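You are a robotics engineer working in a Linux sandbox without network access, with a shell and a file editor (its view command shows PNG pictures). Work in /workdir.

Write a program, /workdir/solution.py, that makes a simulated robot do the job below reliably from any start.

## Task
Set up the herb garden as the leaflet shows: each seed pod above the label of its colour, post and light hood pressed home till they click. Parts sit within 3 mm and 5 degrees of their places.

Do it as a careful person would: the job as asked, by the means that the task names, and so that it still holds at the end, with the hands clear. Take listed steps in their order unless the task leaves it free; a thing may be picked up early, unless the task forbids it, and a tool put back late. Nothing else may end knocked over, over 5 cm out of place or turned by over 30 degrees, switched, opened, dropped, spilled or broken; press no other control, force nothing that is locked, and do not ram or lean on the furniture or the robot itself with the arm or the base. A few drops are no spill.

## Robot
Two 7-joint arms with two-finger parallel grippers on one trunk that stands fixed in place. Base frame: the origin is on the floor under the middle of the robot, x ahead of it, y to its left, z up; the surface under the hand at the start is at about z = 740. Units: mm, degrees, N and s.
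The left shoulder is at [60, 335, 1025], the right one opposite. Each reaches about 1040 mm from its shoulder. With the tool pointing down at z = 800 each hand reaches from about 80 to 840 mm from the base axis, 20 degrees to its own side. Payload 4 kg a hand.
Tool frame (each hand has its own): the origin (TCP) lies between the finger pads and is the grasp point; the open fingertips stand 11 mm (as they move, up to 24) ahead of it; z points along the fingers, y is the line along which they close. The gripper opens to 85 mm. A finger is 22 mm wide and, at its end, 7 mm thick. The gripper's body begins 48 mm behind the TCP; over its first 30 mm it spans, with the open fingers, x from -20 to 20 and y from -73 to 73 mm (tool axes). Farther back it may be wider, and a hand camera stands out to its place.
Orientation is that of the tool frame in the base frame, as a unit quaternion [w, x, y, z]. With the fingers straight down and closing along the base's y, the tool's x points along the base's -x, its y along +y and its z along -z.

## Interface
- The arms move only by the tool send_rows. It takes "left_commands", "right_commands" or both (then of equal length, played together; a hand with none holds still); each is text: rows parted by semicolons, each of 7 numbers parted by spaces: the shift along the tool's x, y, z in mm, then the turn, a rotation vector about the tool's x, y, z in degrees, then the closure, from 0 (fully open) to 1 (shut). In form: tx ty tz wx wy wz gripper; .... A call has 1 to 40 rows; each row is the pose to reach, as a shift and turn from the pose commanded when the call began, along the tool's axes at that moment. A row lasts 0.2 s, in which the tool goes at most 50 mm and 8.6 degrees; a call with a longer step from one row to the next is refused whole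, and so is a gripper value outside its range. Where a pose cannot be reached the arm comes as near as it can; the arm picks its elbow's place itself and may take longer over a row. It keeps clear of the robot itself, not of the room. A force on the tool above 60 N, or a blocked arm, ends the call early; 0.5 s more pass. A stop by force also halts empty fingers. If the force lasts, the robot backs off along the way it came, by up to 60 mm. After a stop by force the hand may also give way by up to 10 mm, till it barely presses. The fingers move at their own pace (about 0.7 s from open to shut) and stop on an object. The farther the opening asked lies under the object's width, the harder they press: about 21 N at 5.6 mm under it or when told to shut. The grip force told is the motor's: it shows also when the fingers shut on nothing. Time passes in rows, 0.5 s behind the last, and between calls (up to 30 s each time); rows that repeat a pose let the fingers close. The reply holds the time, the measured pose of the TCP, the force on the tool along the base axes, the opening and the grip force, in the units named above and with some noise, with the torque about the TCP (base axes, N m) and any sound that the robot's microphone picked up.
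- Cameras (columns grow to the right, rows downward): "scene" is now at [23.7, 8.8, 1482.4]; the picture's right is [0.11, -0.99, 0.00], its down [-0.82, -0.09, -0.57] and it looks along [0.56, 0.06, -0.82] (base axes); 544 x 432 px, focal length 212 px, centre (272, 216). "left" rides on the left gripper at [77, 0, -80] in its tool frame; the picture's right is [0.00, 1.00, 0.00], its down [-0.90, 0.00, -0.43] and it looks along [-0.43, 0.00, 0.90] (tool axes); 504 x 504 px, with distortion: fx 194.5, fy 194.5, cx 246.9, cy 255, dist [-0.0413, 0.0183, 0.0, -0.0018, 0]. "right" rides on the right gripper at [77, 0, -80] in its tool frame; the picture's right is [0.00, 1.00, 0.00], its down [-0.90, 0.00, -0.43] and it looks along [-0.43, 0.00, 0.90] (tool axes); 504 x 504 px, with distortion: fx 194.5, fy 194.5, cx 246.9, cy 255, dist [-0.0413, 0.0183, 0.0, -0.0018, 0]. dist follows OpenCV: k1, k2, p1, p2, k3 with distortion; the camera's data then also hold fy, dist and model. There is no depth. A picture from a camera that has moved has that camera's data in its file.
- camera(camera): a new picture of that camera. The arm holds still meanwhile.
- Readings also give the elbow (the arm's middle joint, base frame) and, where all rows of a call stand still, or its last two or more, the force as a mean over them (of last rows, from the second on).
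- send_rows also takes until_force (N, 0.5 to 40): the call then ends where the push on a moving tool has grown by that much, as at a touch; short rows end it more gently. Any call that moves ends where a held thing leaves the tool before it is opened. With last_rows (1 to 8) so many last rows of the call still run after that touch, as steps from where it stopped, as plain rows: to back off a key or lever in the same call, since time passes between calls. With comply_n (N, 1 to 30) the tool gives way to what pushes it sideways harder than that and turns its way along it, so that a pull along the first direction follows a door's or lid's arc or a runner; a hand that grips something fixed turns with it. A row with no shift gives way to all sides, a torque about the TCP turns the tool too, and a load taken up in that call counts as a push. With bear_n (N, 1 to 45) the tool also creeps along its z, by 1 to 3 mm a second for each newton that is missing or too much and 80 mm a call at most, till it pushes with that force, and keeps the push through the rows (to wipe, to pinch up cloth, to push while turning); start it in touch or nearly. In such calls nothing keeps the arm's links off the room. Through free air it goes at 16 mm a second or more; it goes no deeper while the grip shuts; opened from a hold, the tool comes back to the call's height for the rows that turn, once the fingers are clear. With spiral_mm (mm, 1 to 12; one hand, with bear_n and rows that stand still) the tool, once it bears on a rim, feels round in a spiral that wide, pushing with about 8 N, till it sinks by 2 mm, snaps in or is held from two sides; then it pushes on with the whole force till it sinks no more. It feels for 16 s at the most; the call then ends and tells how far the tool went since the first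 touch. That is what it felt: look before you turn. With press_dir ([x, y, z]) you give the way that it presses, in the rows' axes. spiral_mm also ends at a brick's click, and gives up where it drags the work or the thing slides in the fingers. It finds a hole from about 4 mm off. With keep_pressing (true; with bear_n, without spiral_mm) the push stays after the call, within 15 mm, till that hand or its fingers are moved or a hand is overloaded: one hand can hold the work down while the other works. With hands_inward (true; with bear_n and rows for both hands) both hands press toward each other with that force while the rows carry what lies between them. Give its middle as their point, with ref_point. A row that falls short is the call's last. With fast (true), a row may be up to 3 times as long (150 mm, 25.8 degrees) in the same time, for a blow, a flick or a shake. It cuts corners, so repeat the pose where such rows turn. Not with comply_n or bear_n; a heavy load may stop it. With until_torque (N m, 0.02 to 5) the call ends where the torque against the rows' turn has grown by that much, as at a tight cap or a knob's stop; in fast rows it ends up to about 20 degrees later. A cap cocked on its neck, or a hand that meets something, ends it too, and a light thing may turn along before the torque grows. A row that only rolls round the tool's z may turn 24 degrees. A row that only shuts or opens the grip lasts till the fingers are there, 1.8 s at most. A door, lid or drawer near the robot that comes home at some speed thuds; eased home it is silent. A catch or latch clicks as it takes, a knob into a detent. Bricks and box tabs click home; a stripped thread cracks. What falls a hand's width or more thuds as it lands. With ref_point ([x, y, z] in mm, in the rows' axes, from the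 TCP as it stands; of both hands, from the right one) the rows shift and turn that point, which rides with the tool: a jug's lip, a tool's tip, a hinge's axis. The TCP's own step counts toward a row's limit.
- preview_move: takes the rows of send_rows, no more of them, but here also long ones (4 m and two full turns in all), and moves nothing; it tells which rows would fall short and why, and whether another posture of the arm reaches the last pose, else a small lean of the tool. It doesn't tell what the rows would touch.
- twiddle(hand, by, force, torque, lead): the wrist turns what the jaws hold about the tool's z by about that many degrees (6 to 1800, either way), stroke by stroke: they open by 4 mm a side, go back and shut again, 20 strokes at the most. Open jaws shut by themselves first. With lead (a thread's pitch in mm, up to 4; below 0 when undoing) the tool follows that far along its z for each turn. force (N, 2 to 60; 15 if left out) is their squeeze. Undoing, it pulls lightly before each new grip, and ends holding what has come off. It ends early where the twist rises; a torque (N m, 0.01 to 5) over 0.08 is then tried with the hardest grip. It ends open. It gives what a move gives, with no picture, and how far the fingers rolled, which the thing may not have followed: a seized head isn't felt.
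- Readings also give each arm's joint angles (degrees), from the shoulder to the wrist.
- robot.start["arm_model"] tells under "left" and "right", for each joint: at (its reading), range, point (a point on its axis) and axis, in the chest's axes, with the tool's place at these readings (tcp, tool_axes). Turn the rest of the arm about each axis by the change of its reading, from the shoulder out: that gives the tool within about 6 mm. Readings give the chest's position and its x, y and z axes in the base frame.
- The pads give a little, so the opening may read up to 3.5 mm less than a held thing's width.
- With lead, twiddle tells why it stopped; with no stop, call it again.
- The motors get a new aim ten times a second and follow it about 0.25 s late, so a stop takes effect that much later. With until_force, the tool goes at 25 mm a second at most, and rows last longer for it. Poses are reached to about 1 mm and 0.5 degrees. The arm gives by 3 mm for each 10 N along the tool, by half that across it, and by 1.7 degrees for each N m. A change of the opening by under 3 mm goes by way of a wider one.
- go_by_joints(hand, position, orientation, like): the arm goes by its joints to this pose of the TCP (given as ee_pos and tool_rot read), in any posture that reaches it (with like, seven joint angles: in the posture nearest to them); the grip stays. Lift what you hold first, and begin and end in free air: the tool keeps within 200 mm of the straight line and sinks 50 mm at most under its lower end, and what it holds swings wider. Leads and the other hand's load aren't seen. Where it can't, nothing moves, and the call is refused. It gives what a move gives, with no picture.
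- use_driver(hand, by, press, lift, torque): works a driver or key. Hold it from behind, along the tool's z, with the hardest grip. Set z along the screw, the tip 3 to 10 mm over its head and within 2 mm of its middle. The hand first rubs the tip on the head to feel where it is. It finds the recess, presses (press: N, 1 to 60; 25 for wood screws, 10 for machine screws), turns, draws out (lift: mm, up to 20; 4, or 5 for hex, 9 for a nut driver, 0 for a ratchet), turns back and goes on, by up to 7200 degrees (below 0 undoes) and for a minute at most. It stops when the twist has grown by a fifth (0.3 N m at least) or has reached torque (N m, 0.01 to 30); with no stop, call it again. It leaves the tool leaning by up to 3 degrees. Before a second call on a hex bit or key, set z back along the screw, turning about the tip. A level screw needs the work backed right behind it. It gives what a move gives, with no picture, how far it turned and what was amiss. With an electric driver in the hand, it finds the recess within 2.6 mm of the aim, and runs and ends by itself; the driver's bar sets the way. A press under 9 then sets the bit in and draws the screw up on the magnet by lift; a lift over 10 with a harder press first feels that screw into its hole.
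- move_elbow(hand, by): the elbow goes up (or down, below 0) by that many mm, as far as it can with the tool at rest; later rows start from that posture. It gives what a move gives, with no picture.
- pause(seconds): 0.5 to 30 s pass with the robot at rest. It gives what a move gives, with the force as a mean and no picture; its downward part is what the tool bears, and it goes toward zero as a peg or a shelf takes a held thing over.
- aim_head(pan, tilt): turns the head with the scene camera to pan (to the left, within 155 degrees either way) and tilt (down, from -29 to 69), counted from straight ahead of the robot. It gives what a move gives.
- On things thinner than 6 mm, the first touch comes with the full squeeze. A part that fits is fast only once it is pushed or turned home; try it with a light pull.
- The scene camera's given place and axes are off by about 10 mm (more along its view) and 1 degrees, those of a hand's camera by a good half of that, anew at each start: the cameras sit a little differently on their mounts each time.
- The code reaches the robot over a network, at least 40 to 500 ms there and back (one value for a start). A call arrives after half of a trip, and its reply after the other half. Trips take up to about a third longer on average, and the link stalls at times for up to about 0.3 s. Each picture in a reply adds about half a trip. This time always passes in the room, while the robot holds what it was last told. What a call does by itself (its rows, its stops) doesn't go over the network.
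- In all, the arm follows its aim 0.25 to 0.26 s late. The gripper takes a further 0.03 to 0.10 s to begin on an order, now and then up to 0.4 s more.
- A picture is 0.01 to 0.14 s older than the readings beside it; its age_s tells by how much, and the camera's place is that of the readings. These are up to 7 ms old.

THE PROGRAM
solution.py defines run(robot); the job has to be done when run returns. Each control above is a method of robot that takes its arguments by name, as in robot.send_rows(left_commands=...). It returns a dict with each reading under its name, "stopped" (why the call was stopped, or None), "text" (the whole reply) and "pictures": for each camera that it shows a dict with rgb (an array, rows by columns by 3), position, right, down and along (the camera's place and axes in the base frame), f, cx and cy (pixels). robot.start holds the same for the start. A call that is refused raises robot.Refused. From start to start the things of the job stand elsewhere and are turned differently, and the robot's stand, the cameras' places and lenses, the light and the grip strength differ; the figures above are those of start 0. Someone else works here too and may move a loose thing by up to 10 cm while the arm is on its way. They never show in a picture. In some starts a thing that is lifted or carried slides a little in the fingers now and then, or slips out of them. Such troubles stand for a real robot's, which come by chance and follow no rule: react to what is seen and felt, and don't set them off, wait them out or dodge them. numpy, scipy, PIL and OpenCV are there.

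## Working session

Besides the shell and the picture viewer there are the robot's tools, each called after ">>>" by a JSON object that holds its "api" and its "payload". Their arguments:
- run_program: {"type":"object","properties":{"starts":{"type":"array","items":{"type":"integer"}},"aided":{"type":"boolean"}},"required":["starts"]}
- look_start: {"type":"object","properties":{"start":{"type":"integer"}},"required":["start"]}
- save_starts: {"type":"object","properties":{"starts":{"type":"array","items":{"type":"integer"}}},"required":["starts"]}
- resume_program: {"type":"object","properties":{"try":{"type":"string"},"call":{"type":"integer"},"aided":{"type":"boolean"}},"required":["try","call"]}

Start 0 reads:
t: 0.0
left_ee_pos: [442.8, 452.9, 1053.6]
left_tool_rot: [0.0, 0.0, 1.0, 0.0]
left_ft_force: [-0.3, 0.4, -0.2]
left_torque: [-0.02, -0.01, 0.0]
left_grip_width: 85.2
left_grip_force: 0.0
left_joint angles: [4.6, 13.7, 29.0, 90.8, -6.7, 77.3, -154.8]
left_elbow: [163.7, 326.6, 1432.4]
right_ee_pos: [376.2, 6.3, 1068.8]
right_tool_rot: [0.0, 0.0, 1.0, 0.0]
right_ft_force: [-0.1, -0.7, -0.2]
right_torque: [0.01, 0.0, 0.0]
right_grip_width: 85.3
right_grip_force: 0.1
right_joint angles: [48.7, 20.8, 3.2, 76.5, -1.2, 82.8, 134.5]
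right_elbow: [163.5, -219.5, 1418.7]
chest position: [0.0, -0.0, 1024.7]
chest axes: [[1.0, 0.0004, 0.0], [-0.0004, 1.0, 0.0], [0.0, 0.0, 1.0]]
head pan, tilt: [6.4, 55.5]
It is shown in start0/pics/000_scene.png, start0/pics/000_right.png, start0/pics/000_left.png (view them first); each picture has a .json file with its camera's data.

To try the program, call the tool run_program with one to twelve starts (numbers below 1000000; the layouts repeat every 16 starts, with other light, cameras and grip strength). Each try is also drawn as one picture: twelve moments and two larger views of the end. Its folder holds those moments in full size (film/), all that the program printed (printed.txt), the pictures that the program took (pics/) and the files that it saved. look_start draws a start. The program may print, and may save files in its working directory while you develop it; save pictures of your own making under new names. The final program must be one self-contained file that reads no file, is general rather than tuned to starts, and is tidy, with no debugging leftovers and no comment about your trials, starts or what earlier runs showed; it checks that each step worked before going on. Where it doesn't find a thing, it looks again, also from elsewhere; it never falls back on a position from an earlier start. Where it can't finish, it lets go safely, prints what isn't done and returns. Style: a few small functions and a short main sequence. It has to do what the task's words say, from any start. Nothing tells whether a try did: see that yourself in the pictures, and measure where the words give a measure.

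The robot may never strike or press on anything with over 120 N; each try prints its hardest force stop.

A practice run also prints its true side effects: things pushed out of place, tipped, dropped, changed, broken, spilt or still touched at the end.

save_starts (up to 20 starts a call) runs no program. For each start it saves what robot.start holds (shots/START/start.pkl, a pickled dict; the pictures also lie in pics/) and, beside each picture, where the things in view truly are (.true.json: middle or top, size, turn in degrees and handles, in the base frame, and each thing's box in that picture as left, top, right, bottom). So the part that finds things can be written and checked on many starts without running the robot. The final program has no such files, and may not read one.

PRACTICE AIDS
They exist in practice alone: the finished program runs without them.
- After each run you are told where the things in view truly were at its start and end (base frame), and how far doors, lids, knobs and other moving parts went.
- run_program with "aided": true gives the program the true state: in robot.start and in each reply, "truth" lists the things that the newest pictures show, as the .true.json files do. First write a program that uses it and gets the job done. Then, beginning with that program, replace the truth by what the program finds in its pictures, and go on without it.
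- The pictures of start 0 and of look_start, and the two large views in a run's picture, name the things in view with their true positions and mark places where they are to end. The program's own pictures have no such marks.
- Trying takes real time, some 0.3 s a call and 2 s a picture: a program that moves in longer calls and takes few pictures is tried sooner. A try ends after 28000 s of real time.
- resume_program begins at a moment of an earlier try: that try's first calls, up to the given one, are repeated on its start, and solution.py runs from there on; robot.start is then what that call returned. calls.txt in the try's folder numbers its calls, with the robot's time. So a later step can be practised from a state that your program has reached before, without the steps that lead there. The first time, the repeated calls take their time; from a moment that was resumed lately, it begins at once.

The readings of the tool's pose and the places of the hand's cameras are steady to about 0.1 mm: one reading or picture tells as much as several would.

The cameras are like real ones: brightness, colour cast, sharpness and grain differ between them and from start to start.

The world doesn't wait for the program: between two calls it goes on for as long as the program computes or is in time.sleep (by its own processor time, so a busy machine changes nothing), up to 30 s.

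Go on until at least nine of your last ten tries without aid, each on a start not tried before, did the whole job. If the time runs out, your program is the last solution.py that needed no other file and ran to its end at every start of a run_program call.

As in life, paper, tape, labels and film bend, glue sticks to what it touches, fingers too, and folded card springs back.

```bash
cd /workdir; ls -laR . | head -60; for f in start0/pics/*.json; do echo $f; cat $f; echo; done; nproc; free -g; python3 -c "import cv2, scipy, numpy; print(cv2.__version__, scipy.__version__, numpy.__version__)"
```

```text
.:
total 16
drwxr-xr-x  4 agent agent 4096 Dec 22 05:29 .
drwxr-xr-x 22 root  root  4096 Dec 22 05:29 ..
drwxr-xr-x  2 agent agent 4096 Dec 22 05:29 pics
drwxr-xr-x  3 agent agent 4096 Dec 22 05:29 start0

./pics:
total 8
drwxr-xr-x 2 agent agent 4096 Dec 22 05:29 .
drwxr-xr-x 4 agent agent 4096 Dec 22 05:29 ..

./start0:
total 12
drwxr-xr-x 3 agent agent 4096 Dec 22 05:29 .
drwxr-xr-x 4 agent agent 4096 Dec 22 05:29 ..
drwxr-xr-x 2 agent agent 4096 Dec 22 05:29 pics

./start0/pics:
total 896
drwxr-xr-x 2 agent agent   4096 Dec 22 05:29 .
drwxr-xr-x 3 agent agent   4096 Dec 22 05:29 ..
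-rw-r--r-- 1 agent agent    267 Jan  1  1970 000_left.json
-rw-r--r-- 1 agent agent 302261 Jan  1  1970 000_left.png
-rw-r--r-- 1 agent agent    268 Jan  1  1970 000_right.json
-rw-r--r-- 1 agent agent 292366 Jan  1  1970 000_right.png
-rw-r--r-- 1 agent agent    192 Jan  1  1970 000_scene.json
-rw-r--r-- 1 agent agent 298282 Jan  1  1970 000_scene.png
start0/pics/000_left.json
{"position": [365.7, 454.1, 1132.6], "right": [-0.0012, 1.0, -0.0005], "down": [0.9023, 0.0013, 0.4311], "along": [0.4311, 0.0, -0.9023], "f": 194.5, "cx": 246.9, "cy": 255.0, "fy": 194.5, "dist": [-0.0413, 0.0183, 0.0, -0.0018, 0], "model": "radial", "age_s": 0.023}
start0/pics/000_right.json
{"position": [300.0, 7.0, 1149.6], "right": [-0.0008, 1.0, -0.0006], "down": [0.9023, 0.001, 0.4311], "along": [0.4311, -0.0002, -0.9023], "f": 194.5, "cx": 246.9, "cy": 255.0, "fy": 194.5, "dist": [-0.0413, 0.0183, 0.0, -0.0018, 0], "model": "radial", "age_s": 0.031}
start0/pics/000_scene.json
{"position": [23.7, 8.8, 1482.4], "right": [0.1112, -0.9938, 0.0], "down": [-0.8188, -0.0916, -0.5668], "along": [0.5632, 0.063, -0.8239], "f": 211.9, "cx": 272.0, "cy": 216.0, "age_s": 0.028}
2
               total        used        free      shared  buff/cache   available
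Mem:               3           0           3           0           0           3
Swap:              0           0           0
4.12.0 1.16.1 2.3.5
```

View /workdir/start0/pics/000_scene.png

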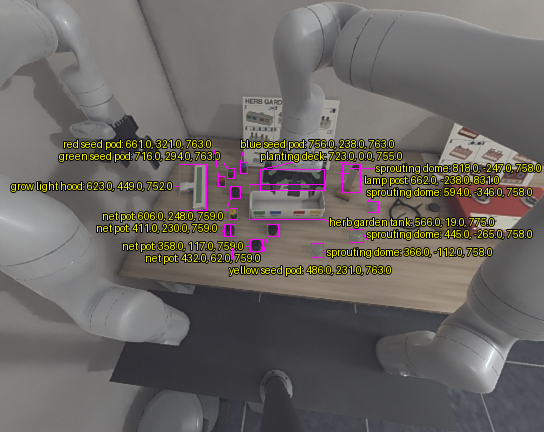

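View /workdir/start0/pics/000_right.png

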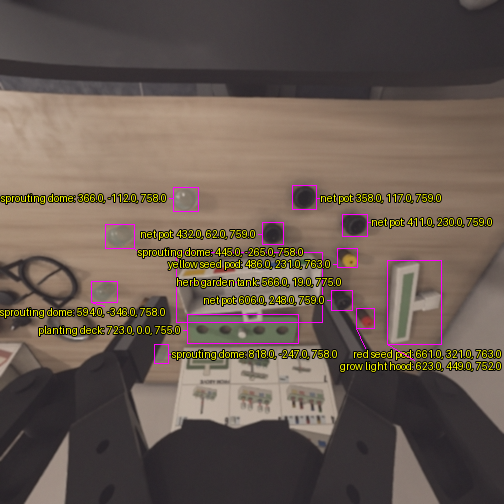

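View /workdir/start0/pics/000_left.png

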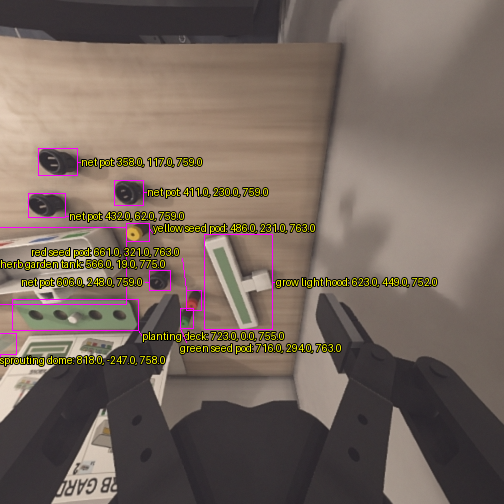

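>>> {"api": "save_starts", "payload": {"starts": [0,1,2,3,4,5,6,7,8,9,10,11,12,13,14,15]}}

```text
shots/0: start.pkl, pics/000_scene.true.json, pics/000_right.true.json, pics/000_left.true.json
shots/1: start.pkl, pics/000_scene.true.json, pics/000_right.true.json, pics/000_left.true.json
shots/2: start.pkl, pics/000_scene.true.json, pics/000_right.true.json, pics/000_left.true.json
shots/3: start.pkl, pics/000_scene.true.json, pics/000_right.true.json, pics/000_left.true.json
shots/4: start.pkl, pics/000_scene.true.json, pics/000_right.true.json, pics/000_left.true.json
shots/5: start.pkl, pics/000_scene.true.json, pics/000_right.true.json, pics/000_left.true.json
shots/6: start.pkl, pics/000_scene.true.json, pics/000_right.true.json, pics/000_left.true.json
shots/7: start.pkl, pics/000_scene.true.json, pics/000_right.true.json, pics/000_left.true.json
shots/8: start.pkl, pics/000_scene.true.json, pics/000_right.true.json, pics/000_left.true.json
shots/9: start.pkl, pics/000_scene.true.json, pics/000_right.true.json, pics/000_left.true.json
shots/10: start.pkl, pics/000_scene.true.json, pics/000_right.true.json, pics/000_left.true.json
shots/11: start.pkl, pics/000_scene.true.json, pics/000_right.true.json, pics/000_left.true.json
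shots/12: start.pkl, pics/000_scene.true.json, pics/000_right.true.json, pics/000_left.true.json
shots/13: start.pkl, pics/000_scene.true.json, pics/000_right.true.json, pics/000_left.true.json
shots/14: start.pkl, pics/000_scene.true.json, pics/000_right.true.json, pics/000_left.true.json
shots/15: start.pkl, pics/000_scene.true.json, pics/000_right.true.json, pics/000_left.true.json
```

>>> {"api": "look_start", "payload": {"start": 1}}

```text
t: 0.0
left_ee_pos: [501.3, 376.7, 1063.0]
left_tool_rot: [0.001, 0.0, 1.0, 0.0]
left_ft_force: [-0.5, -0.3, -0.6]
left_torque: [-0.01, 0.01, -0.01]
left_grip_width: 85.1
left_grip_force: 0.0
left_joint angles: [19.5, 20.2, 37.5, 82.0, -12.3, 81.7, -162.0]
left_elbow: [204.6, 286.4, 1417.1]
right_ee_pos: [376.1, -6.7, 1066.8]
right_tool_rot: [0.0, 0.0, 1.0, 0.0]
right_ft_force: [1.0, 0.0, 0.1]
right_torque: [0.02, -0.01, -0.02]
right_grip_width: 85.2
right_grip_force: 0.1
right_joint angles: [45.9, 19.6, 0.7, 78.6, -0.2, 81.8, 134.7]
right_elbow: [162.8, -230.4, 1420.2]
chest position: [-0.2, -0.2, 1024.8]
chest axes: [[1.0, 0.0, 0.0], [0.0, 1.0, 0.0], [0.0, 0.0, 1.0]]
head pan, tilt: [13.1, 52.3]
pictures: runs/002_start1/pics/000_scene.png, runs/002_start1/pics/000_right.png, runs/002_start1/pics/000_left.png
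```

```bash
cd /workdir; ls shots/0 shots/0/pics; cat shots/0/pics/000_scene.true.json; echo; python3 -c "
import pickle
d=pickle.load(open('shots/0/start.pkl','rb'))
for k,v in d.items():
    if k=='pictures':
        for c,p in v.items(): print(c,{a:(b if a!='rgb' else b.shape) for a,b in p.items()})
    else: print(k,':',v)
"
```

```text
shots/0:
pics
start.pkl

shots/0/pics:
000_left.json
000_left.png
000_left.true.json
000_right.json
000_right.png
000_right.true.json
000_scene.json
000_scene.png
000_scene.true.json
{"time_s": 0.0, "things": [{"name": "herb garden tank", "centre": [566.0, 19.0, 775.0], "size": [300.0, 136.0, 70.0], "yaw": -83.0, "tilt": 0, "foot_top_z": [740.0, 810.0], "box": [249, 184, 325, 219]}, {"name": "planting deck", "centre": [723.0, 0.0, 755.0], "size": [300.0, 100.0, 30.0], "yaw": -90.0, "tilt": 0, "foot_top_z": [740.0, 770.0], "box": [260, 169, 324, 190]}, {"name": "net pot", "centre": [606.0, 248.0, 759.0], "size": [40.0, 40.0, 39.0], "yaw": 130.0, "tilt": 0, "foot_top_z": [740.0, 779.0], "box": [230, 186, 240, 198]}, {"name": "green seed pod", "centre": [716.0, 294.0, 763.0], "size": [27.0, 27.0, 47.0], "yaw": -85.0, "tilt": 0, "foot_top_z": [740.0, 787.0], "box": [227, 168, 234, 178]}, {"name": "sprouting dome", "centre": [366.0, -112.0, 758.0], "size": [42.0, 42.0, 37.0], "yaw": 14.0, "tilt": 0, "foot_top_z": [740.0, 777.0], "box": [311, 243, 323, 257]}, {"name": "net pot", "centre": [358.0, 117.0, 759.0], "size": [40.0, 40.0, 39.0], "yaw": 19.0, "tilt": 0, "foot_top_z": [740.0, 779.0], "box": [250, 239, 262, 251]}, {"name": "blue seed pod", "centre": [756.0, 238.0, 763.0], "size": [27.0, 27.0, 47.0], "yaw": -105.0, "tilt": 0, "foot_top_z": [740.0, 787.0], "box": [240, 162, 247, 173]}, {"name": "sprouting dome", "centre": [594.0, -346.0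, 758.0], "size": [42.0, 42.0, 37.0], "yaw": -40.0, "tilt": 0, "foot_top_z": [740.0, 777.0], "box": [367, 201, 378, 212]}, {"name": "net pot", "centre": [411.0, 230.0, 759.0], "size": [40.0, 40.0, 39.0], "yaw": -99.0, "tilt": 0, "foot_top_z": [740.0, 779.0], "box": [224, 224, 235, 236]}, {"name": "red seed pod", "centre": [661.0, 321.0, 763.0], "size": [27.0, 27.0, 47.0], "yaw": 111.0, "tilt": 0, "foot_top_z": [740.0, 787.0], "box": [218, 176, 225, 186]}, {"name": "sprouting dome", "centre": [445.0, -265.0, 758.0], "size": [42.0, 42.0, 37.0], "yaw": 16.0, "tilt": 0, "foot_top_z": [740.0, 777.0], "box": [349, 229, 363, 242]}, {"name": "net pot", "centre": [432.0, 62.0, 759.0], "size": [40.0, 40.0, 39.0], "yaw": -163.0, "tilt": 0, "foot_top_z": [740.0, 779.0], "box": [267, 224, 278, 236]}, {"name": "yellow seed pod", "centre": [486.0, 231.0, 763.0], "size": [27.0, 27.0, 47.0], "yaw": -112.0, "tilt": 0, "foot_top_z": [740.0, 787.0], "box": [229, 208, 237, 219]}, {"name": "sprouting dome", "centre": [818.0, -247.0, 758.0], "size": [42.0, 42.0, 37.0], "yaw": -49.0, "tilt": 0, "foot_top_z": [740.0, 777.0], "box": [339, 162, 349, 173]}, {"name": "lamp post", "centre": [662.0, -238.0, 831.0], "size": [28.0, 18.0, 170.0], "yaw": -112.0, "tilt": 0, "foot_top_z": [746.0, 916.0], "box": [342, 164, 360, 192]}, {"name": "grow light hood", "centre": [623.0, 449.0, 752.0], "size": [260.0, 112.0, 24.0], "yaw": 16.0, "tilt": 0, "foot_top_z": [740.0, 764.0], "box": [179, 164, 206, 210]}]}
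stopped : None
text : t: 0.0
left_ee_pos: [442.8, 452.9, 1053.6]
left_tool_rot: [0.0, 0.0, 1.0, 0.0]
left_ft_force: [-0.3, 0.4, -0.2]
left_torque: [-0.02, -0.01, 0.0]
left_grip_width: 85.2
left_grip_force: 0.0
left_joint angles: [4.6, 13.7, 29.0, 90.8, -6.7, 77.3, -154.8]
left_elbow: [163.7, 326.6, 1432.4]
right_ee_pos: [376.2, 6.3, 1068.8]
right_tool_rot: [0.0, 0.0, 1.0, 0.0]
right_ft_force: [-0.1, -0.7, -0.2]
right_torque: [0.01, 0.0, 0.0]
right_grip_width: 85.3
right_grip_force: 0.1
right_joint angles: [48.7, 20.8, 3.2, 76.5, -1.2, 82.8, 134.5]
right_elbow: [163.5, -219.5, 1418.7]
chest position: [0.0, -0.0, 1024.7]
chest axes: [[1.0, 0.0004, 0.0], [-0.0004, 1.0, 0.0], [0.0, 0.0, 1.0]]
head pan, tilt: [6.4, 55.5]
t : 0.0
left_ee_pos : [442.8, 452.9, 1053.6]
left_tool_rot : [0.0, 0.0, 1.0, 0.0]
left_ft_force : [-0.3, 0.4, -0.2]
left_torque : [-0.02, -0.01, 0.0]
left_grip_width : 85.2
left_grip_force : 0.0
left_joint angles : [4.6, 13.7, 29.0, 90.8, -6.7, 77.3, -154.8]
left_elbow : [163.7, 326.6, 1432.4]
right_ee_pos : [376.2, 6.3, 1068.8]
right_tool_rot : [0.0, 0.0, 1.0, 0.0]
right_ft_force : [-0.1, -0.7, -0.2]
right_torque : [0.01, 0.0, 0.0]
right_grip_width : 85.3
right_grip_force : 0.1
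right_joint angles : [48.7, 20.8, 3.2, 76.5, -1.2, 82.8, 134.5]
right_elbow : [163.5, -219.5, 1418.7]
chest position : [0.0, -0.0, 1024.7]
chest axes : [[1.0, 0.0004, 0.0], [-0.0004, 1.0, 0.0], [0.0, 0.0, 1.0]]
head pan, tilt : [6.4, 55.5]
scene {'position': array([  23.7,    8.8, 1482.4]), 'right': array([ 0.1112, -0.9938,  0.    ]), 'down': array([-0.8188, -0.0916, -0.5668]), 'along': array([ 0.5632,  0.063 , -0.8239]), 'f': 211.9, 'cx': 272.0, 'cy': 216.0, 'age_s': 0.028, 'rgb': (432, 544, 3)}
right {'position': array([ 300. ,    7. , 1149.6]), 'right': array([-8.e-04,  1.e+00, -6.e-04]), 'down': array([0.9023, 0.001 , 0.4311]), 'along': array([ 4.311e-01, -2.000e-04, -9.023e-01]), 'f': 194.5, 'cx': 246.9, 'cy': 255.0, 'fy': 194.5, 'dist': array([-0.0413,  0.0183,  0.    , -0.0018,  0.    ]), 'model': 'radial', 'age_s': 0.031, 'rgb': (504, 504, 3)}
left {'position': array([ 365.7,  454.1, 1132.6]), 'right': array([-1.2e-03,  1.0e+00, -5.0e-04]), 'down': array([0.9023, 0.0013, 0.4311]), 'along': array([ 0.4311,  0.    , -0.9023]), 'f': 194.5, 'cx': 246.9, 'cy': 255.0, 'fy': 194.5, 'dist': array([-0.0413,  0.0183,  0.    , -0.0018,  0.    ]), 'model': 'radial', 'age_s': 0.023, 'rgb': (504, 504, 3)}
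arm_model : {'left': {'at': [4.56, 13.66, 29.02, 90.76, -6.75, 77.31, -154.77], 'range': [[-175.0, 175.0], [-126.0, 126.0], [-175.0, 175.0], [2.0, 145.0], [-175.0, 175.0], [-117.0, 117.0], [-175.0, 175.0]], 'point': [[60.0, 330.0, -128.4], [60.4, 335.4, 0.0], [110.5, 337.8, 204.4], [162.6, 328.0, 408.1], [349.0, 409.0, 361.6], [442.6, 452.9, 338.4], [442.7, 452.7, 170.9]], 'axis': [[0.0, 0.0, -1.0], [0.0795, 0.9968, 0.0], [0.2355, -0.0188, 0.9717], [-0.4003, 0.9092, 0.1146], [0.8824, 0.4162, -0.2195], [-0.4266, 0.9045, -0.0001], [0.0001, 0.0, -1.0]], 'slides': [False, False, False, False, False, False, False], 'tcp': [442.7, 452.7, 28.9], 'tool_axes': [[-1.0, -0.0004, -0.0001], [-0.0004, 1.0, 0.0], [0.0001, 0.0, -1.0]]}, 'right': {'at': [48.74, 20.76, 3.24, 76.51, -1.16, 82.76, 134.45], 'range': [[-175.0, 175.0], [-126.0, 126.0], [-175.0, 175.0], [2.0, 145.0], [-175.0, 175.0], [-117.0, 117.0], [-175.0, 175.0]], 'point': [[60.0, -330.0, -128.4], [64.0, -333.5, 0.0], [118.0, -281.7, 196.7], [162.6, -221.2, 393.3], [302.8, -69.1, 367.0], [376.3, 6.1, 353.6], [376.1, 6.2, 186.2]], 'axis': [[0.0, 0.0, 1.0], [-0.7517, 0.6595, 0.0], [-0.2337, -0.2664, -0.9351], [-0.7157, 0.6981, -0.02], [-0.6945, -0.7084, 0.1259], [-0.7141, 0.7001, 0.0], [-0.0001, -0.0001, 1.0]], 'slides': [False, False, False, False, False, False, False], 'tcp': [376.2, 6.2, 44.1], 'tool_axes': [[-1.0, -0.0003, -0.0001], [-0.0003, 1.0, 0.0001], [0.0001, 0.0001, -1.0]]}}
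```

View /workdir/runs/002_start1/pics/000_scene.png

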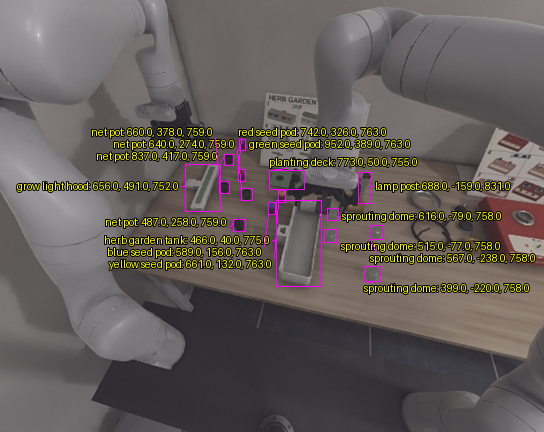

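```bash
cd /workdir; mkdir -p dev; cat > dev/lay.py <<'E'
import json,pickle
for s in range(16):
    T={}
    for c in ('scene','right','left'):
        for t in json.load(open(f'shots/{s}/pics/000_{c}.true.json'))['things']:
            T[(t['name'],tuple(t['centre']))]=t
    d=pickle.load(open(f'shots/{s}/start.pkl','rb'))
    print('==',s,d['left_ee_pos'],d['right_ee_pos'],d['head pan, tilt'],len(T))
    out=[]
    for (n,c),t in sorted(T.items()):
        if n in('herb garden tank','planting deck','lamp post','grow light hood'):
            out.append(f"{n.split()[-1]}{[int(x) for x in c]}y{int(t['yaw'])} s{[int(x) for x in t['size']]}")
    print('  ',' '.join(out))
    print('  ',' '.join(f"{n[:3]}{[int(x) for x in c[:2]]}" for (n,c),t in sorted(T.items()) if n not in('herb garden tank','planting deck','lamp post','grow light hood')).replace(', ',','))
E
python3 dev/lay.py
python3 -c "
from PIL import Image
im=Image.open('shots/0/pics/000_scene.png').crop((160,80,400,280)).resize((1200,1000),Image.LANCZOS); im.save('dev/a.png')
im=Image.open('shots/0/pics/000_right.png').crop((80,170,460,450)).resize((1330,980),Image.LANCZOS); im.save('dev/b.png')
"
```

```text
== 0 [442.8, 452.9, 1053.6] [376.2, 6.3, 1068.8] [6.4, 55.5] 16
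   hood[623, 449, 752]y16 s[260, 112, 24] tank[566, 19, 775]y-83 s[300, 136, 70] post[662, -238, 831]y-112 s[28, 18, 170] deck[723, 0, 755]y-90 s[300, 100, 30]
   blu[756,238] gre[716,294] net[358,117] net[411,230] net[432,62] net[606,248] red[661,321] spr[366,-112] spr[445,-265] spr[594,-346] spr[818,-247] yel[486,231]
== 1 [501.3, 376.7, 1063.0] [376.1, -6.7, 1066.8] [13.1, 52.3] 16
   hood[656, 491, 752]y5 s[260, 112, 24] tank[466, 40, 775]y-1 s[300, 136, 70] post[688, -159, 831]y-82 s[28, 18, 170] deck[773, 50, 755]y-90 s[300, 100, 30]
   blu[589,156] gre[952,389] net[487,258] net[640,274] net[660,378] net[837,417] red[742,326] spr[399,-220] spr[515,-77] spr[567,-238] spr[616,-79] yel[661,132]
== 2 [522.3, 500.9, 1050.5] [375.9, -11.9, 1047.9] [10.6, 57.7] 16
   hood[562, 496, 752]y37 s[260, 112, 24] tank[403, -12, 775]y-20 s[300, 136, 70] post[696, -203, 831]y-97 s[28, 18, 170] deck[723, 0, 755]y-90 s[300, 100, 30]
   blu[698,212] gre[622,206] net[415,146] net[562,155] net[579,277] net[777,296] red[696,267] spr[482,-287] spr[518,-171] spr[601,-300] spr[719,-354] yel[362,266]
== 3 [404.3, 525.9, 1093.4] [371.5, 58.2, 997.8] [14.4, 55.3] 16
   hood[795, 549, 752]y-23 s[260, 112, 24] tank[416, 145, 775]y6 s[300, 136, 70] post[693, -215, 831]y-97 s[28, 18, 170] deck[661, -3, 755]y-97 s[300, 100, 30]
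   blu[823,354] gre[744,302] net[367,352] net[429,280] net[584,363] net[733,226] red[735,413] spr[500,-211] spr[533,0] spr[571,-202] spr[774,-214] yel[556,426]
== 4 [467.0, 498.4, 1064.1] [375.6, -20.2, 1040.9] [9.0, 54.5] 16
   hood[572, 466, 752]y-32 s[260, 112, 24] tank[430, 30, 775]y-68 s[300, 136, 70] post[683, -222, 831]y-113 s[28, 18, 170] deck[718, 0, 755]y-89 s[300, 100, 30]
   blu[705,310] gre[723,258] net[425,240] net[520,272] net[639,251] net[841,287] red[618,9] spr[454,-207] spr[482,-332] spr[557,-213] spr[709,-307] yel[766,348]
== 5 [470.7, 353.3, 1023.6] [375.4, -25.8, 1030.5] [10.1, 53.1] 16
   hood[681, 479, 752]y29 s[260, 112, 24] tank[573, -5, 775]y-88 s[300, 136, 70] post[693, -227, 831]y-109 s[28, 18, 170] deck[723, 0, 755]y-90 s[300, 100, 30]
   blu[657,213] gre[543,222] net[365,208] net[418,35] net[444,106] net[719,288] red[841,251] spr[396,-33] spr[408,-157] spr[467,-253] spr[798,-353] yel[740,193]
== 6 [473.8, 402.9, 1098.5] [454.9, -67.9, 1096.4] [6.8, 52.9] 16
   hood[603, 471, 752]y9 s[260, 112, 24] tank[568, -21, 775]y-91 s[300, 136, 70] post[654, -233, 831]y-74 s[28, 18, 170] deck[735, 79, 755]y-90 s[300, 100, 30]
   blu[551,191] gre[552,270] net[441,43] net[452,149] net[611,353] net[807,295] red[650,224] spr[393,-331] spr[429,-110] spr[451,-197] spr[814,-330] yel[681,306]
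== 7 [518.0, 442.9, 1010.0] [375.7, -21.7, 1104.2] [6.4, 52.4] 16
   hood[637, 400, 752]y-8 s[260, 112, 24] tank[566, -50, 775]y-90 s[300, 136, 70] post[779, -305, 831]y-77 s[28, 18, 170] deck[710, -41, 755]y-89 s[300, 100, 30]
   blu[665,281] gre[667,169] net[388,27] net[413,227] net[449,132] net[742,223] red[759,295] spr[416,-43] spr[421,-308] spr[440,-178] spr[650,-341] yel[565,282]
== 8 [406.7, 425.2, 1105.7] [536.4, -85.6, 1012.8] [9.0, 50.6] 16
   hood[685, 476, 752]y167 s[260, 112, 24] tank[512, 18, 775]y172 s[300, 136, 70] post[684, -262, 831]y-65 s[28, 18, 170] deck[768, -25, 755]y-86 s[300, 100, 30]
   blu[796,164] gre[725,306] net[531,259] net[579,194] net[660,193] net[662,325] red[781,311] spr[508,-138] spr[549,-364] spr[591,-180] spr[810,-274] yel[424,258]
== 9 [474.6, 514.3, 1021.2] [537.8, -77.6, 1007.4] [4.9, 59.3] 16
   hood[643, 446, 752]y-20 s[260, 112, 24] tank[566, 0, 775]y-90 s[300, 136, 70] post[579, -313, 831]y-89 s[28, 18, 170] deck[717, 26, 755]y87 s[300, 100, 30]
   blu[802,241] gre[544,239] net[386,368] net[426,204] net[668,301] net[741,285] red[400,273] spr[359,-17] spr[497,-260] spr[686,-317] spr[713,-203] yel[659,230]
== 10 [503.4, 454.9, 1015.8] [372.4, -52.7, 1044.1] [9.8, 54.5] 16
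   hood[571, 452, 752]y48 s[260, 112, 24] tank[486, 14, 775]y-132 s[300, 136, 70] post[686, -215, 831]y-66 s[28, 18, 170] deck[711, 10, 755]y-91 s[300, 100, 30]
   blu[386,212] gre[649,210] net[359,276] net[509,252] net[572,210] net[725,224] red[665,279] spr[452,-227] spr[564,-249] spr[568,-365] spr[718,-305] yel[805,358]
== 11 [495.8, 565.9, 1040.9] [372.7, 50.0, 974.6] [17.2, 47.5] 16
   hood[558, 543, 752]y-14 s[260, 112, 24] tank[625, 34, 775]y-89 s[300, 136, 70] post[770, -245, 831]y-69 s[28, 18, 170] deck[765, 26, 755]y-89 s[300, 100, 30]
   blu[771,351] gre[869,387] net[446,174] net[461,80] net[617,339] net[769,291] red[397,396] spr[392,-259] spr[465,1] spr[480,-120] spr[688,-218] yel[504,305]
== 12 [482.6, 400.1, 1060.1] [375.0, 28.9, 1018.3] [15.4, 44.5] 16
   hood[517, 518, 752]y6 s[260, 112, 24] tank[628, 36, 775]y-87 s[300, 136, 70] post[777, -192, 831]y-91 s[28, 18, 170] deck[773, 50, 755]y-90 s[300, 100, 30]
   blu[742,236] gre[569,350] net[437,200] net[503,288] net[622,246] net[684,250] red[496,181] spr[409,-217] spr[467,117] spr[483,9] spr[563,-187] yel[792,439]
== 13 [508.0, 415.4, 1055.4] [376.2, 7.6, 1004.2] [4.3, 54.0] 16
   hood[573, 453, 752]y2 s[260, 112, 24] tank[548, -8, 775]y-92 s[300, 136, 70] post[695, -180, 831]y-84 s[28, 18, 170] deck[713, 43, 755]y84 s[300, 100, 30]
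   blu[674,359] gre[797,236] net[390,23] net[417,128] net[429,345] net[579,226] red[347,78] spr[387,-127] spr[411,-276] spr[603,-255] spr[774,-338] yel[498,258]
== 14 [513.2, 468.9, 997.5] [374.7, 32.1, 1072.8] [12.1, 53.1] 16
   hood[596, 494, 752]y-153 s[260, 112, 24] tank[564, 83, 775]y-89 s[300, 136, 70] post[659, -259, 831]y-118 s[28, 18, 170] deck[716, 65, 755]y-92 s[300, 100, 30]
   blu[834,391] gre[434,175] net[369,218] net[434,93] net[548,317] net[768,343] red[680,313] spr[365,-5] spr[455,-305] spr[634,-161] spr[757,-214] yel[849,309]
== 15 [502.3, 375.6, 1020.4] [451.1, -89.3, 1097.0] [8.0, 54.7] 16
   hood[528, 453, 752]y52 s[260, 112, 24] tank[476, -108, 775]y21 s[300, 136, 70] post[702, -239, 831]y-85 s[28, 18, 170] deck[714, 58, 755]y-90 s[300, 100, 30]
   blu[351,176] gre[695,242] net[368,115] net[418,239] net[610,168] net[832,314] red[546,213] spr[383,-387] spr[436,-302] spr[532,-367] spr[701,-362] yel[701,334]
```

View /workdir/dev/a.png

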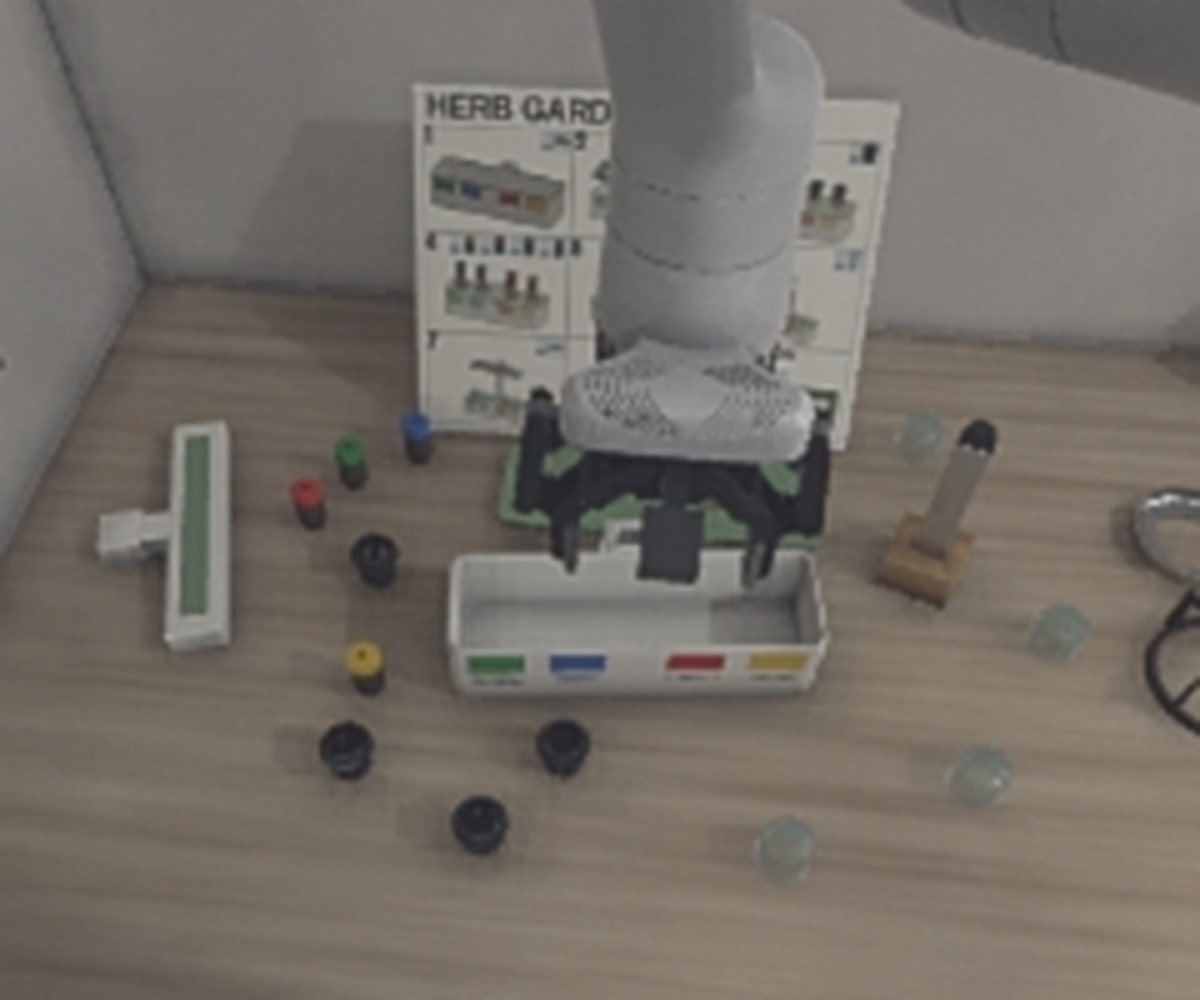

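View /workdir/dev/b.png

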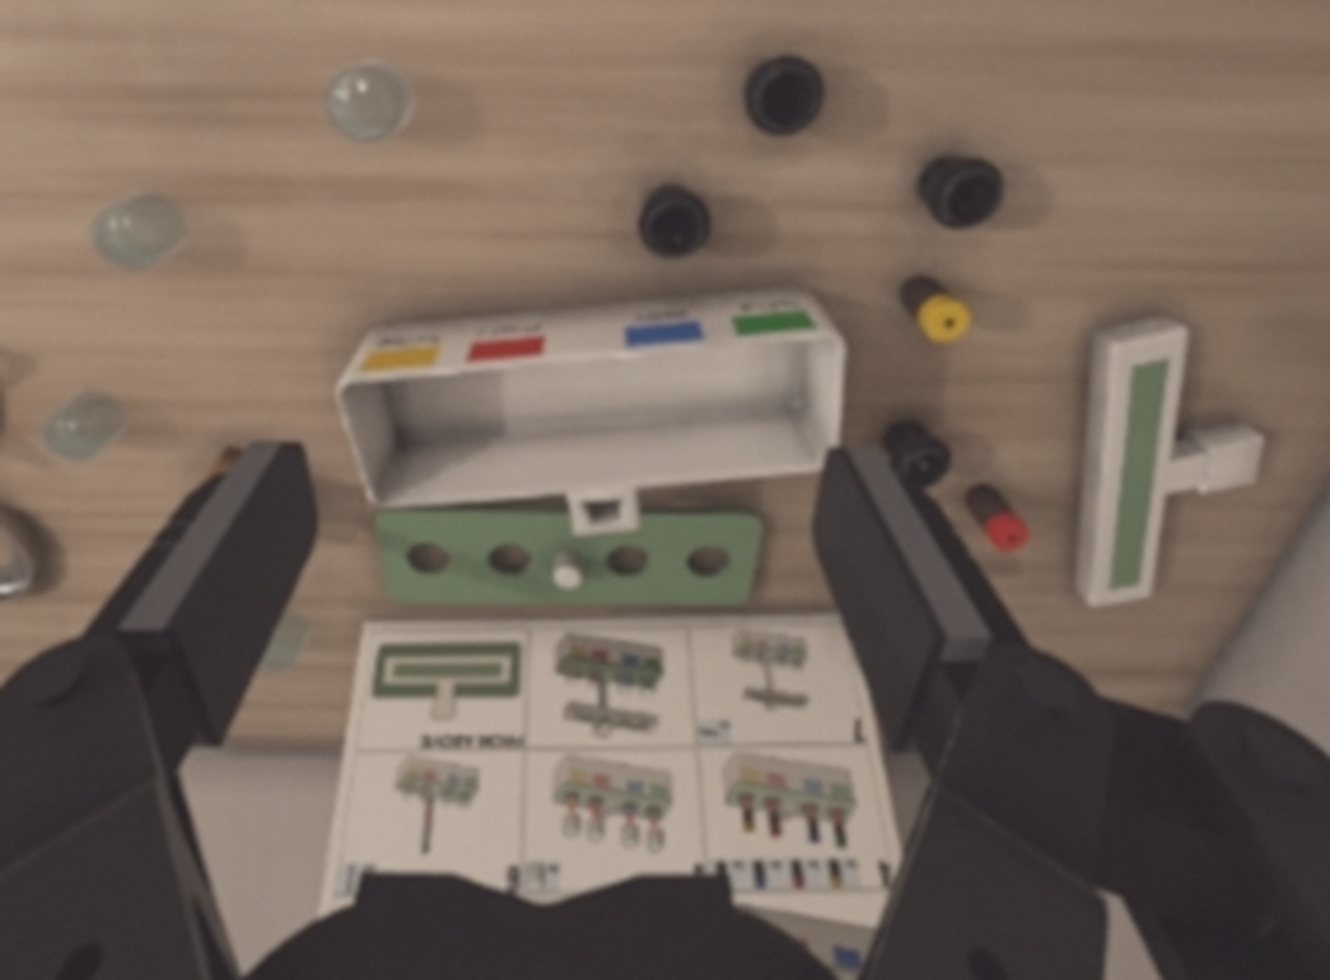

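```bash
cd /workdir; python3 -c "
from PIL import Image
for k in range(2):
    W=Image.new('RGB',(3*640,3*480))
    for i in range(8):
        s=k*8+i
        im=Image.open(f'shots/{s}/pics/000_scene.png').crop((140,70,460,310)).resize((640,480),Image.LANCZOS); W.paste(im,((i%3)*640,(i//3)*480))
    W.save(f'dev/m{k}.png')
"
```

```text
(no output)
```

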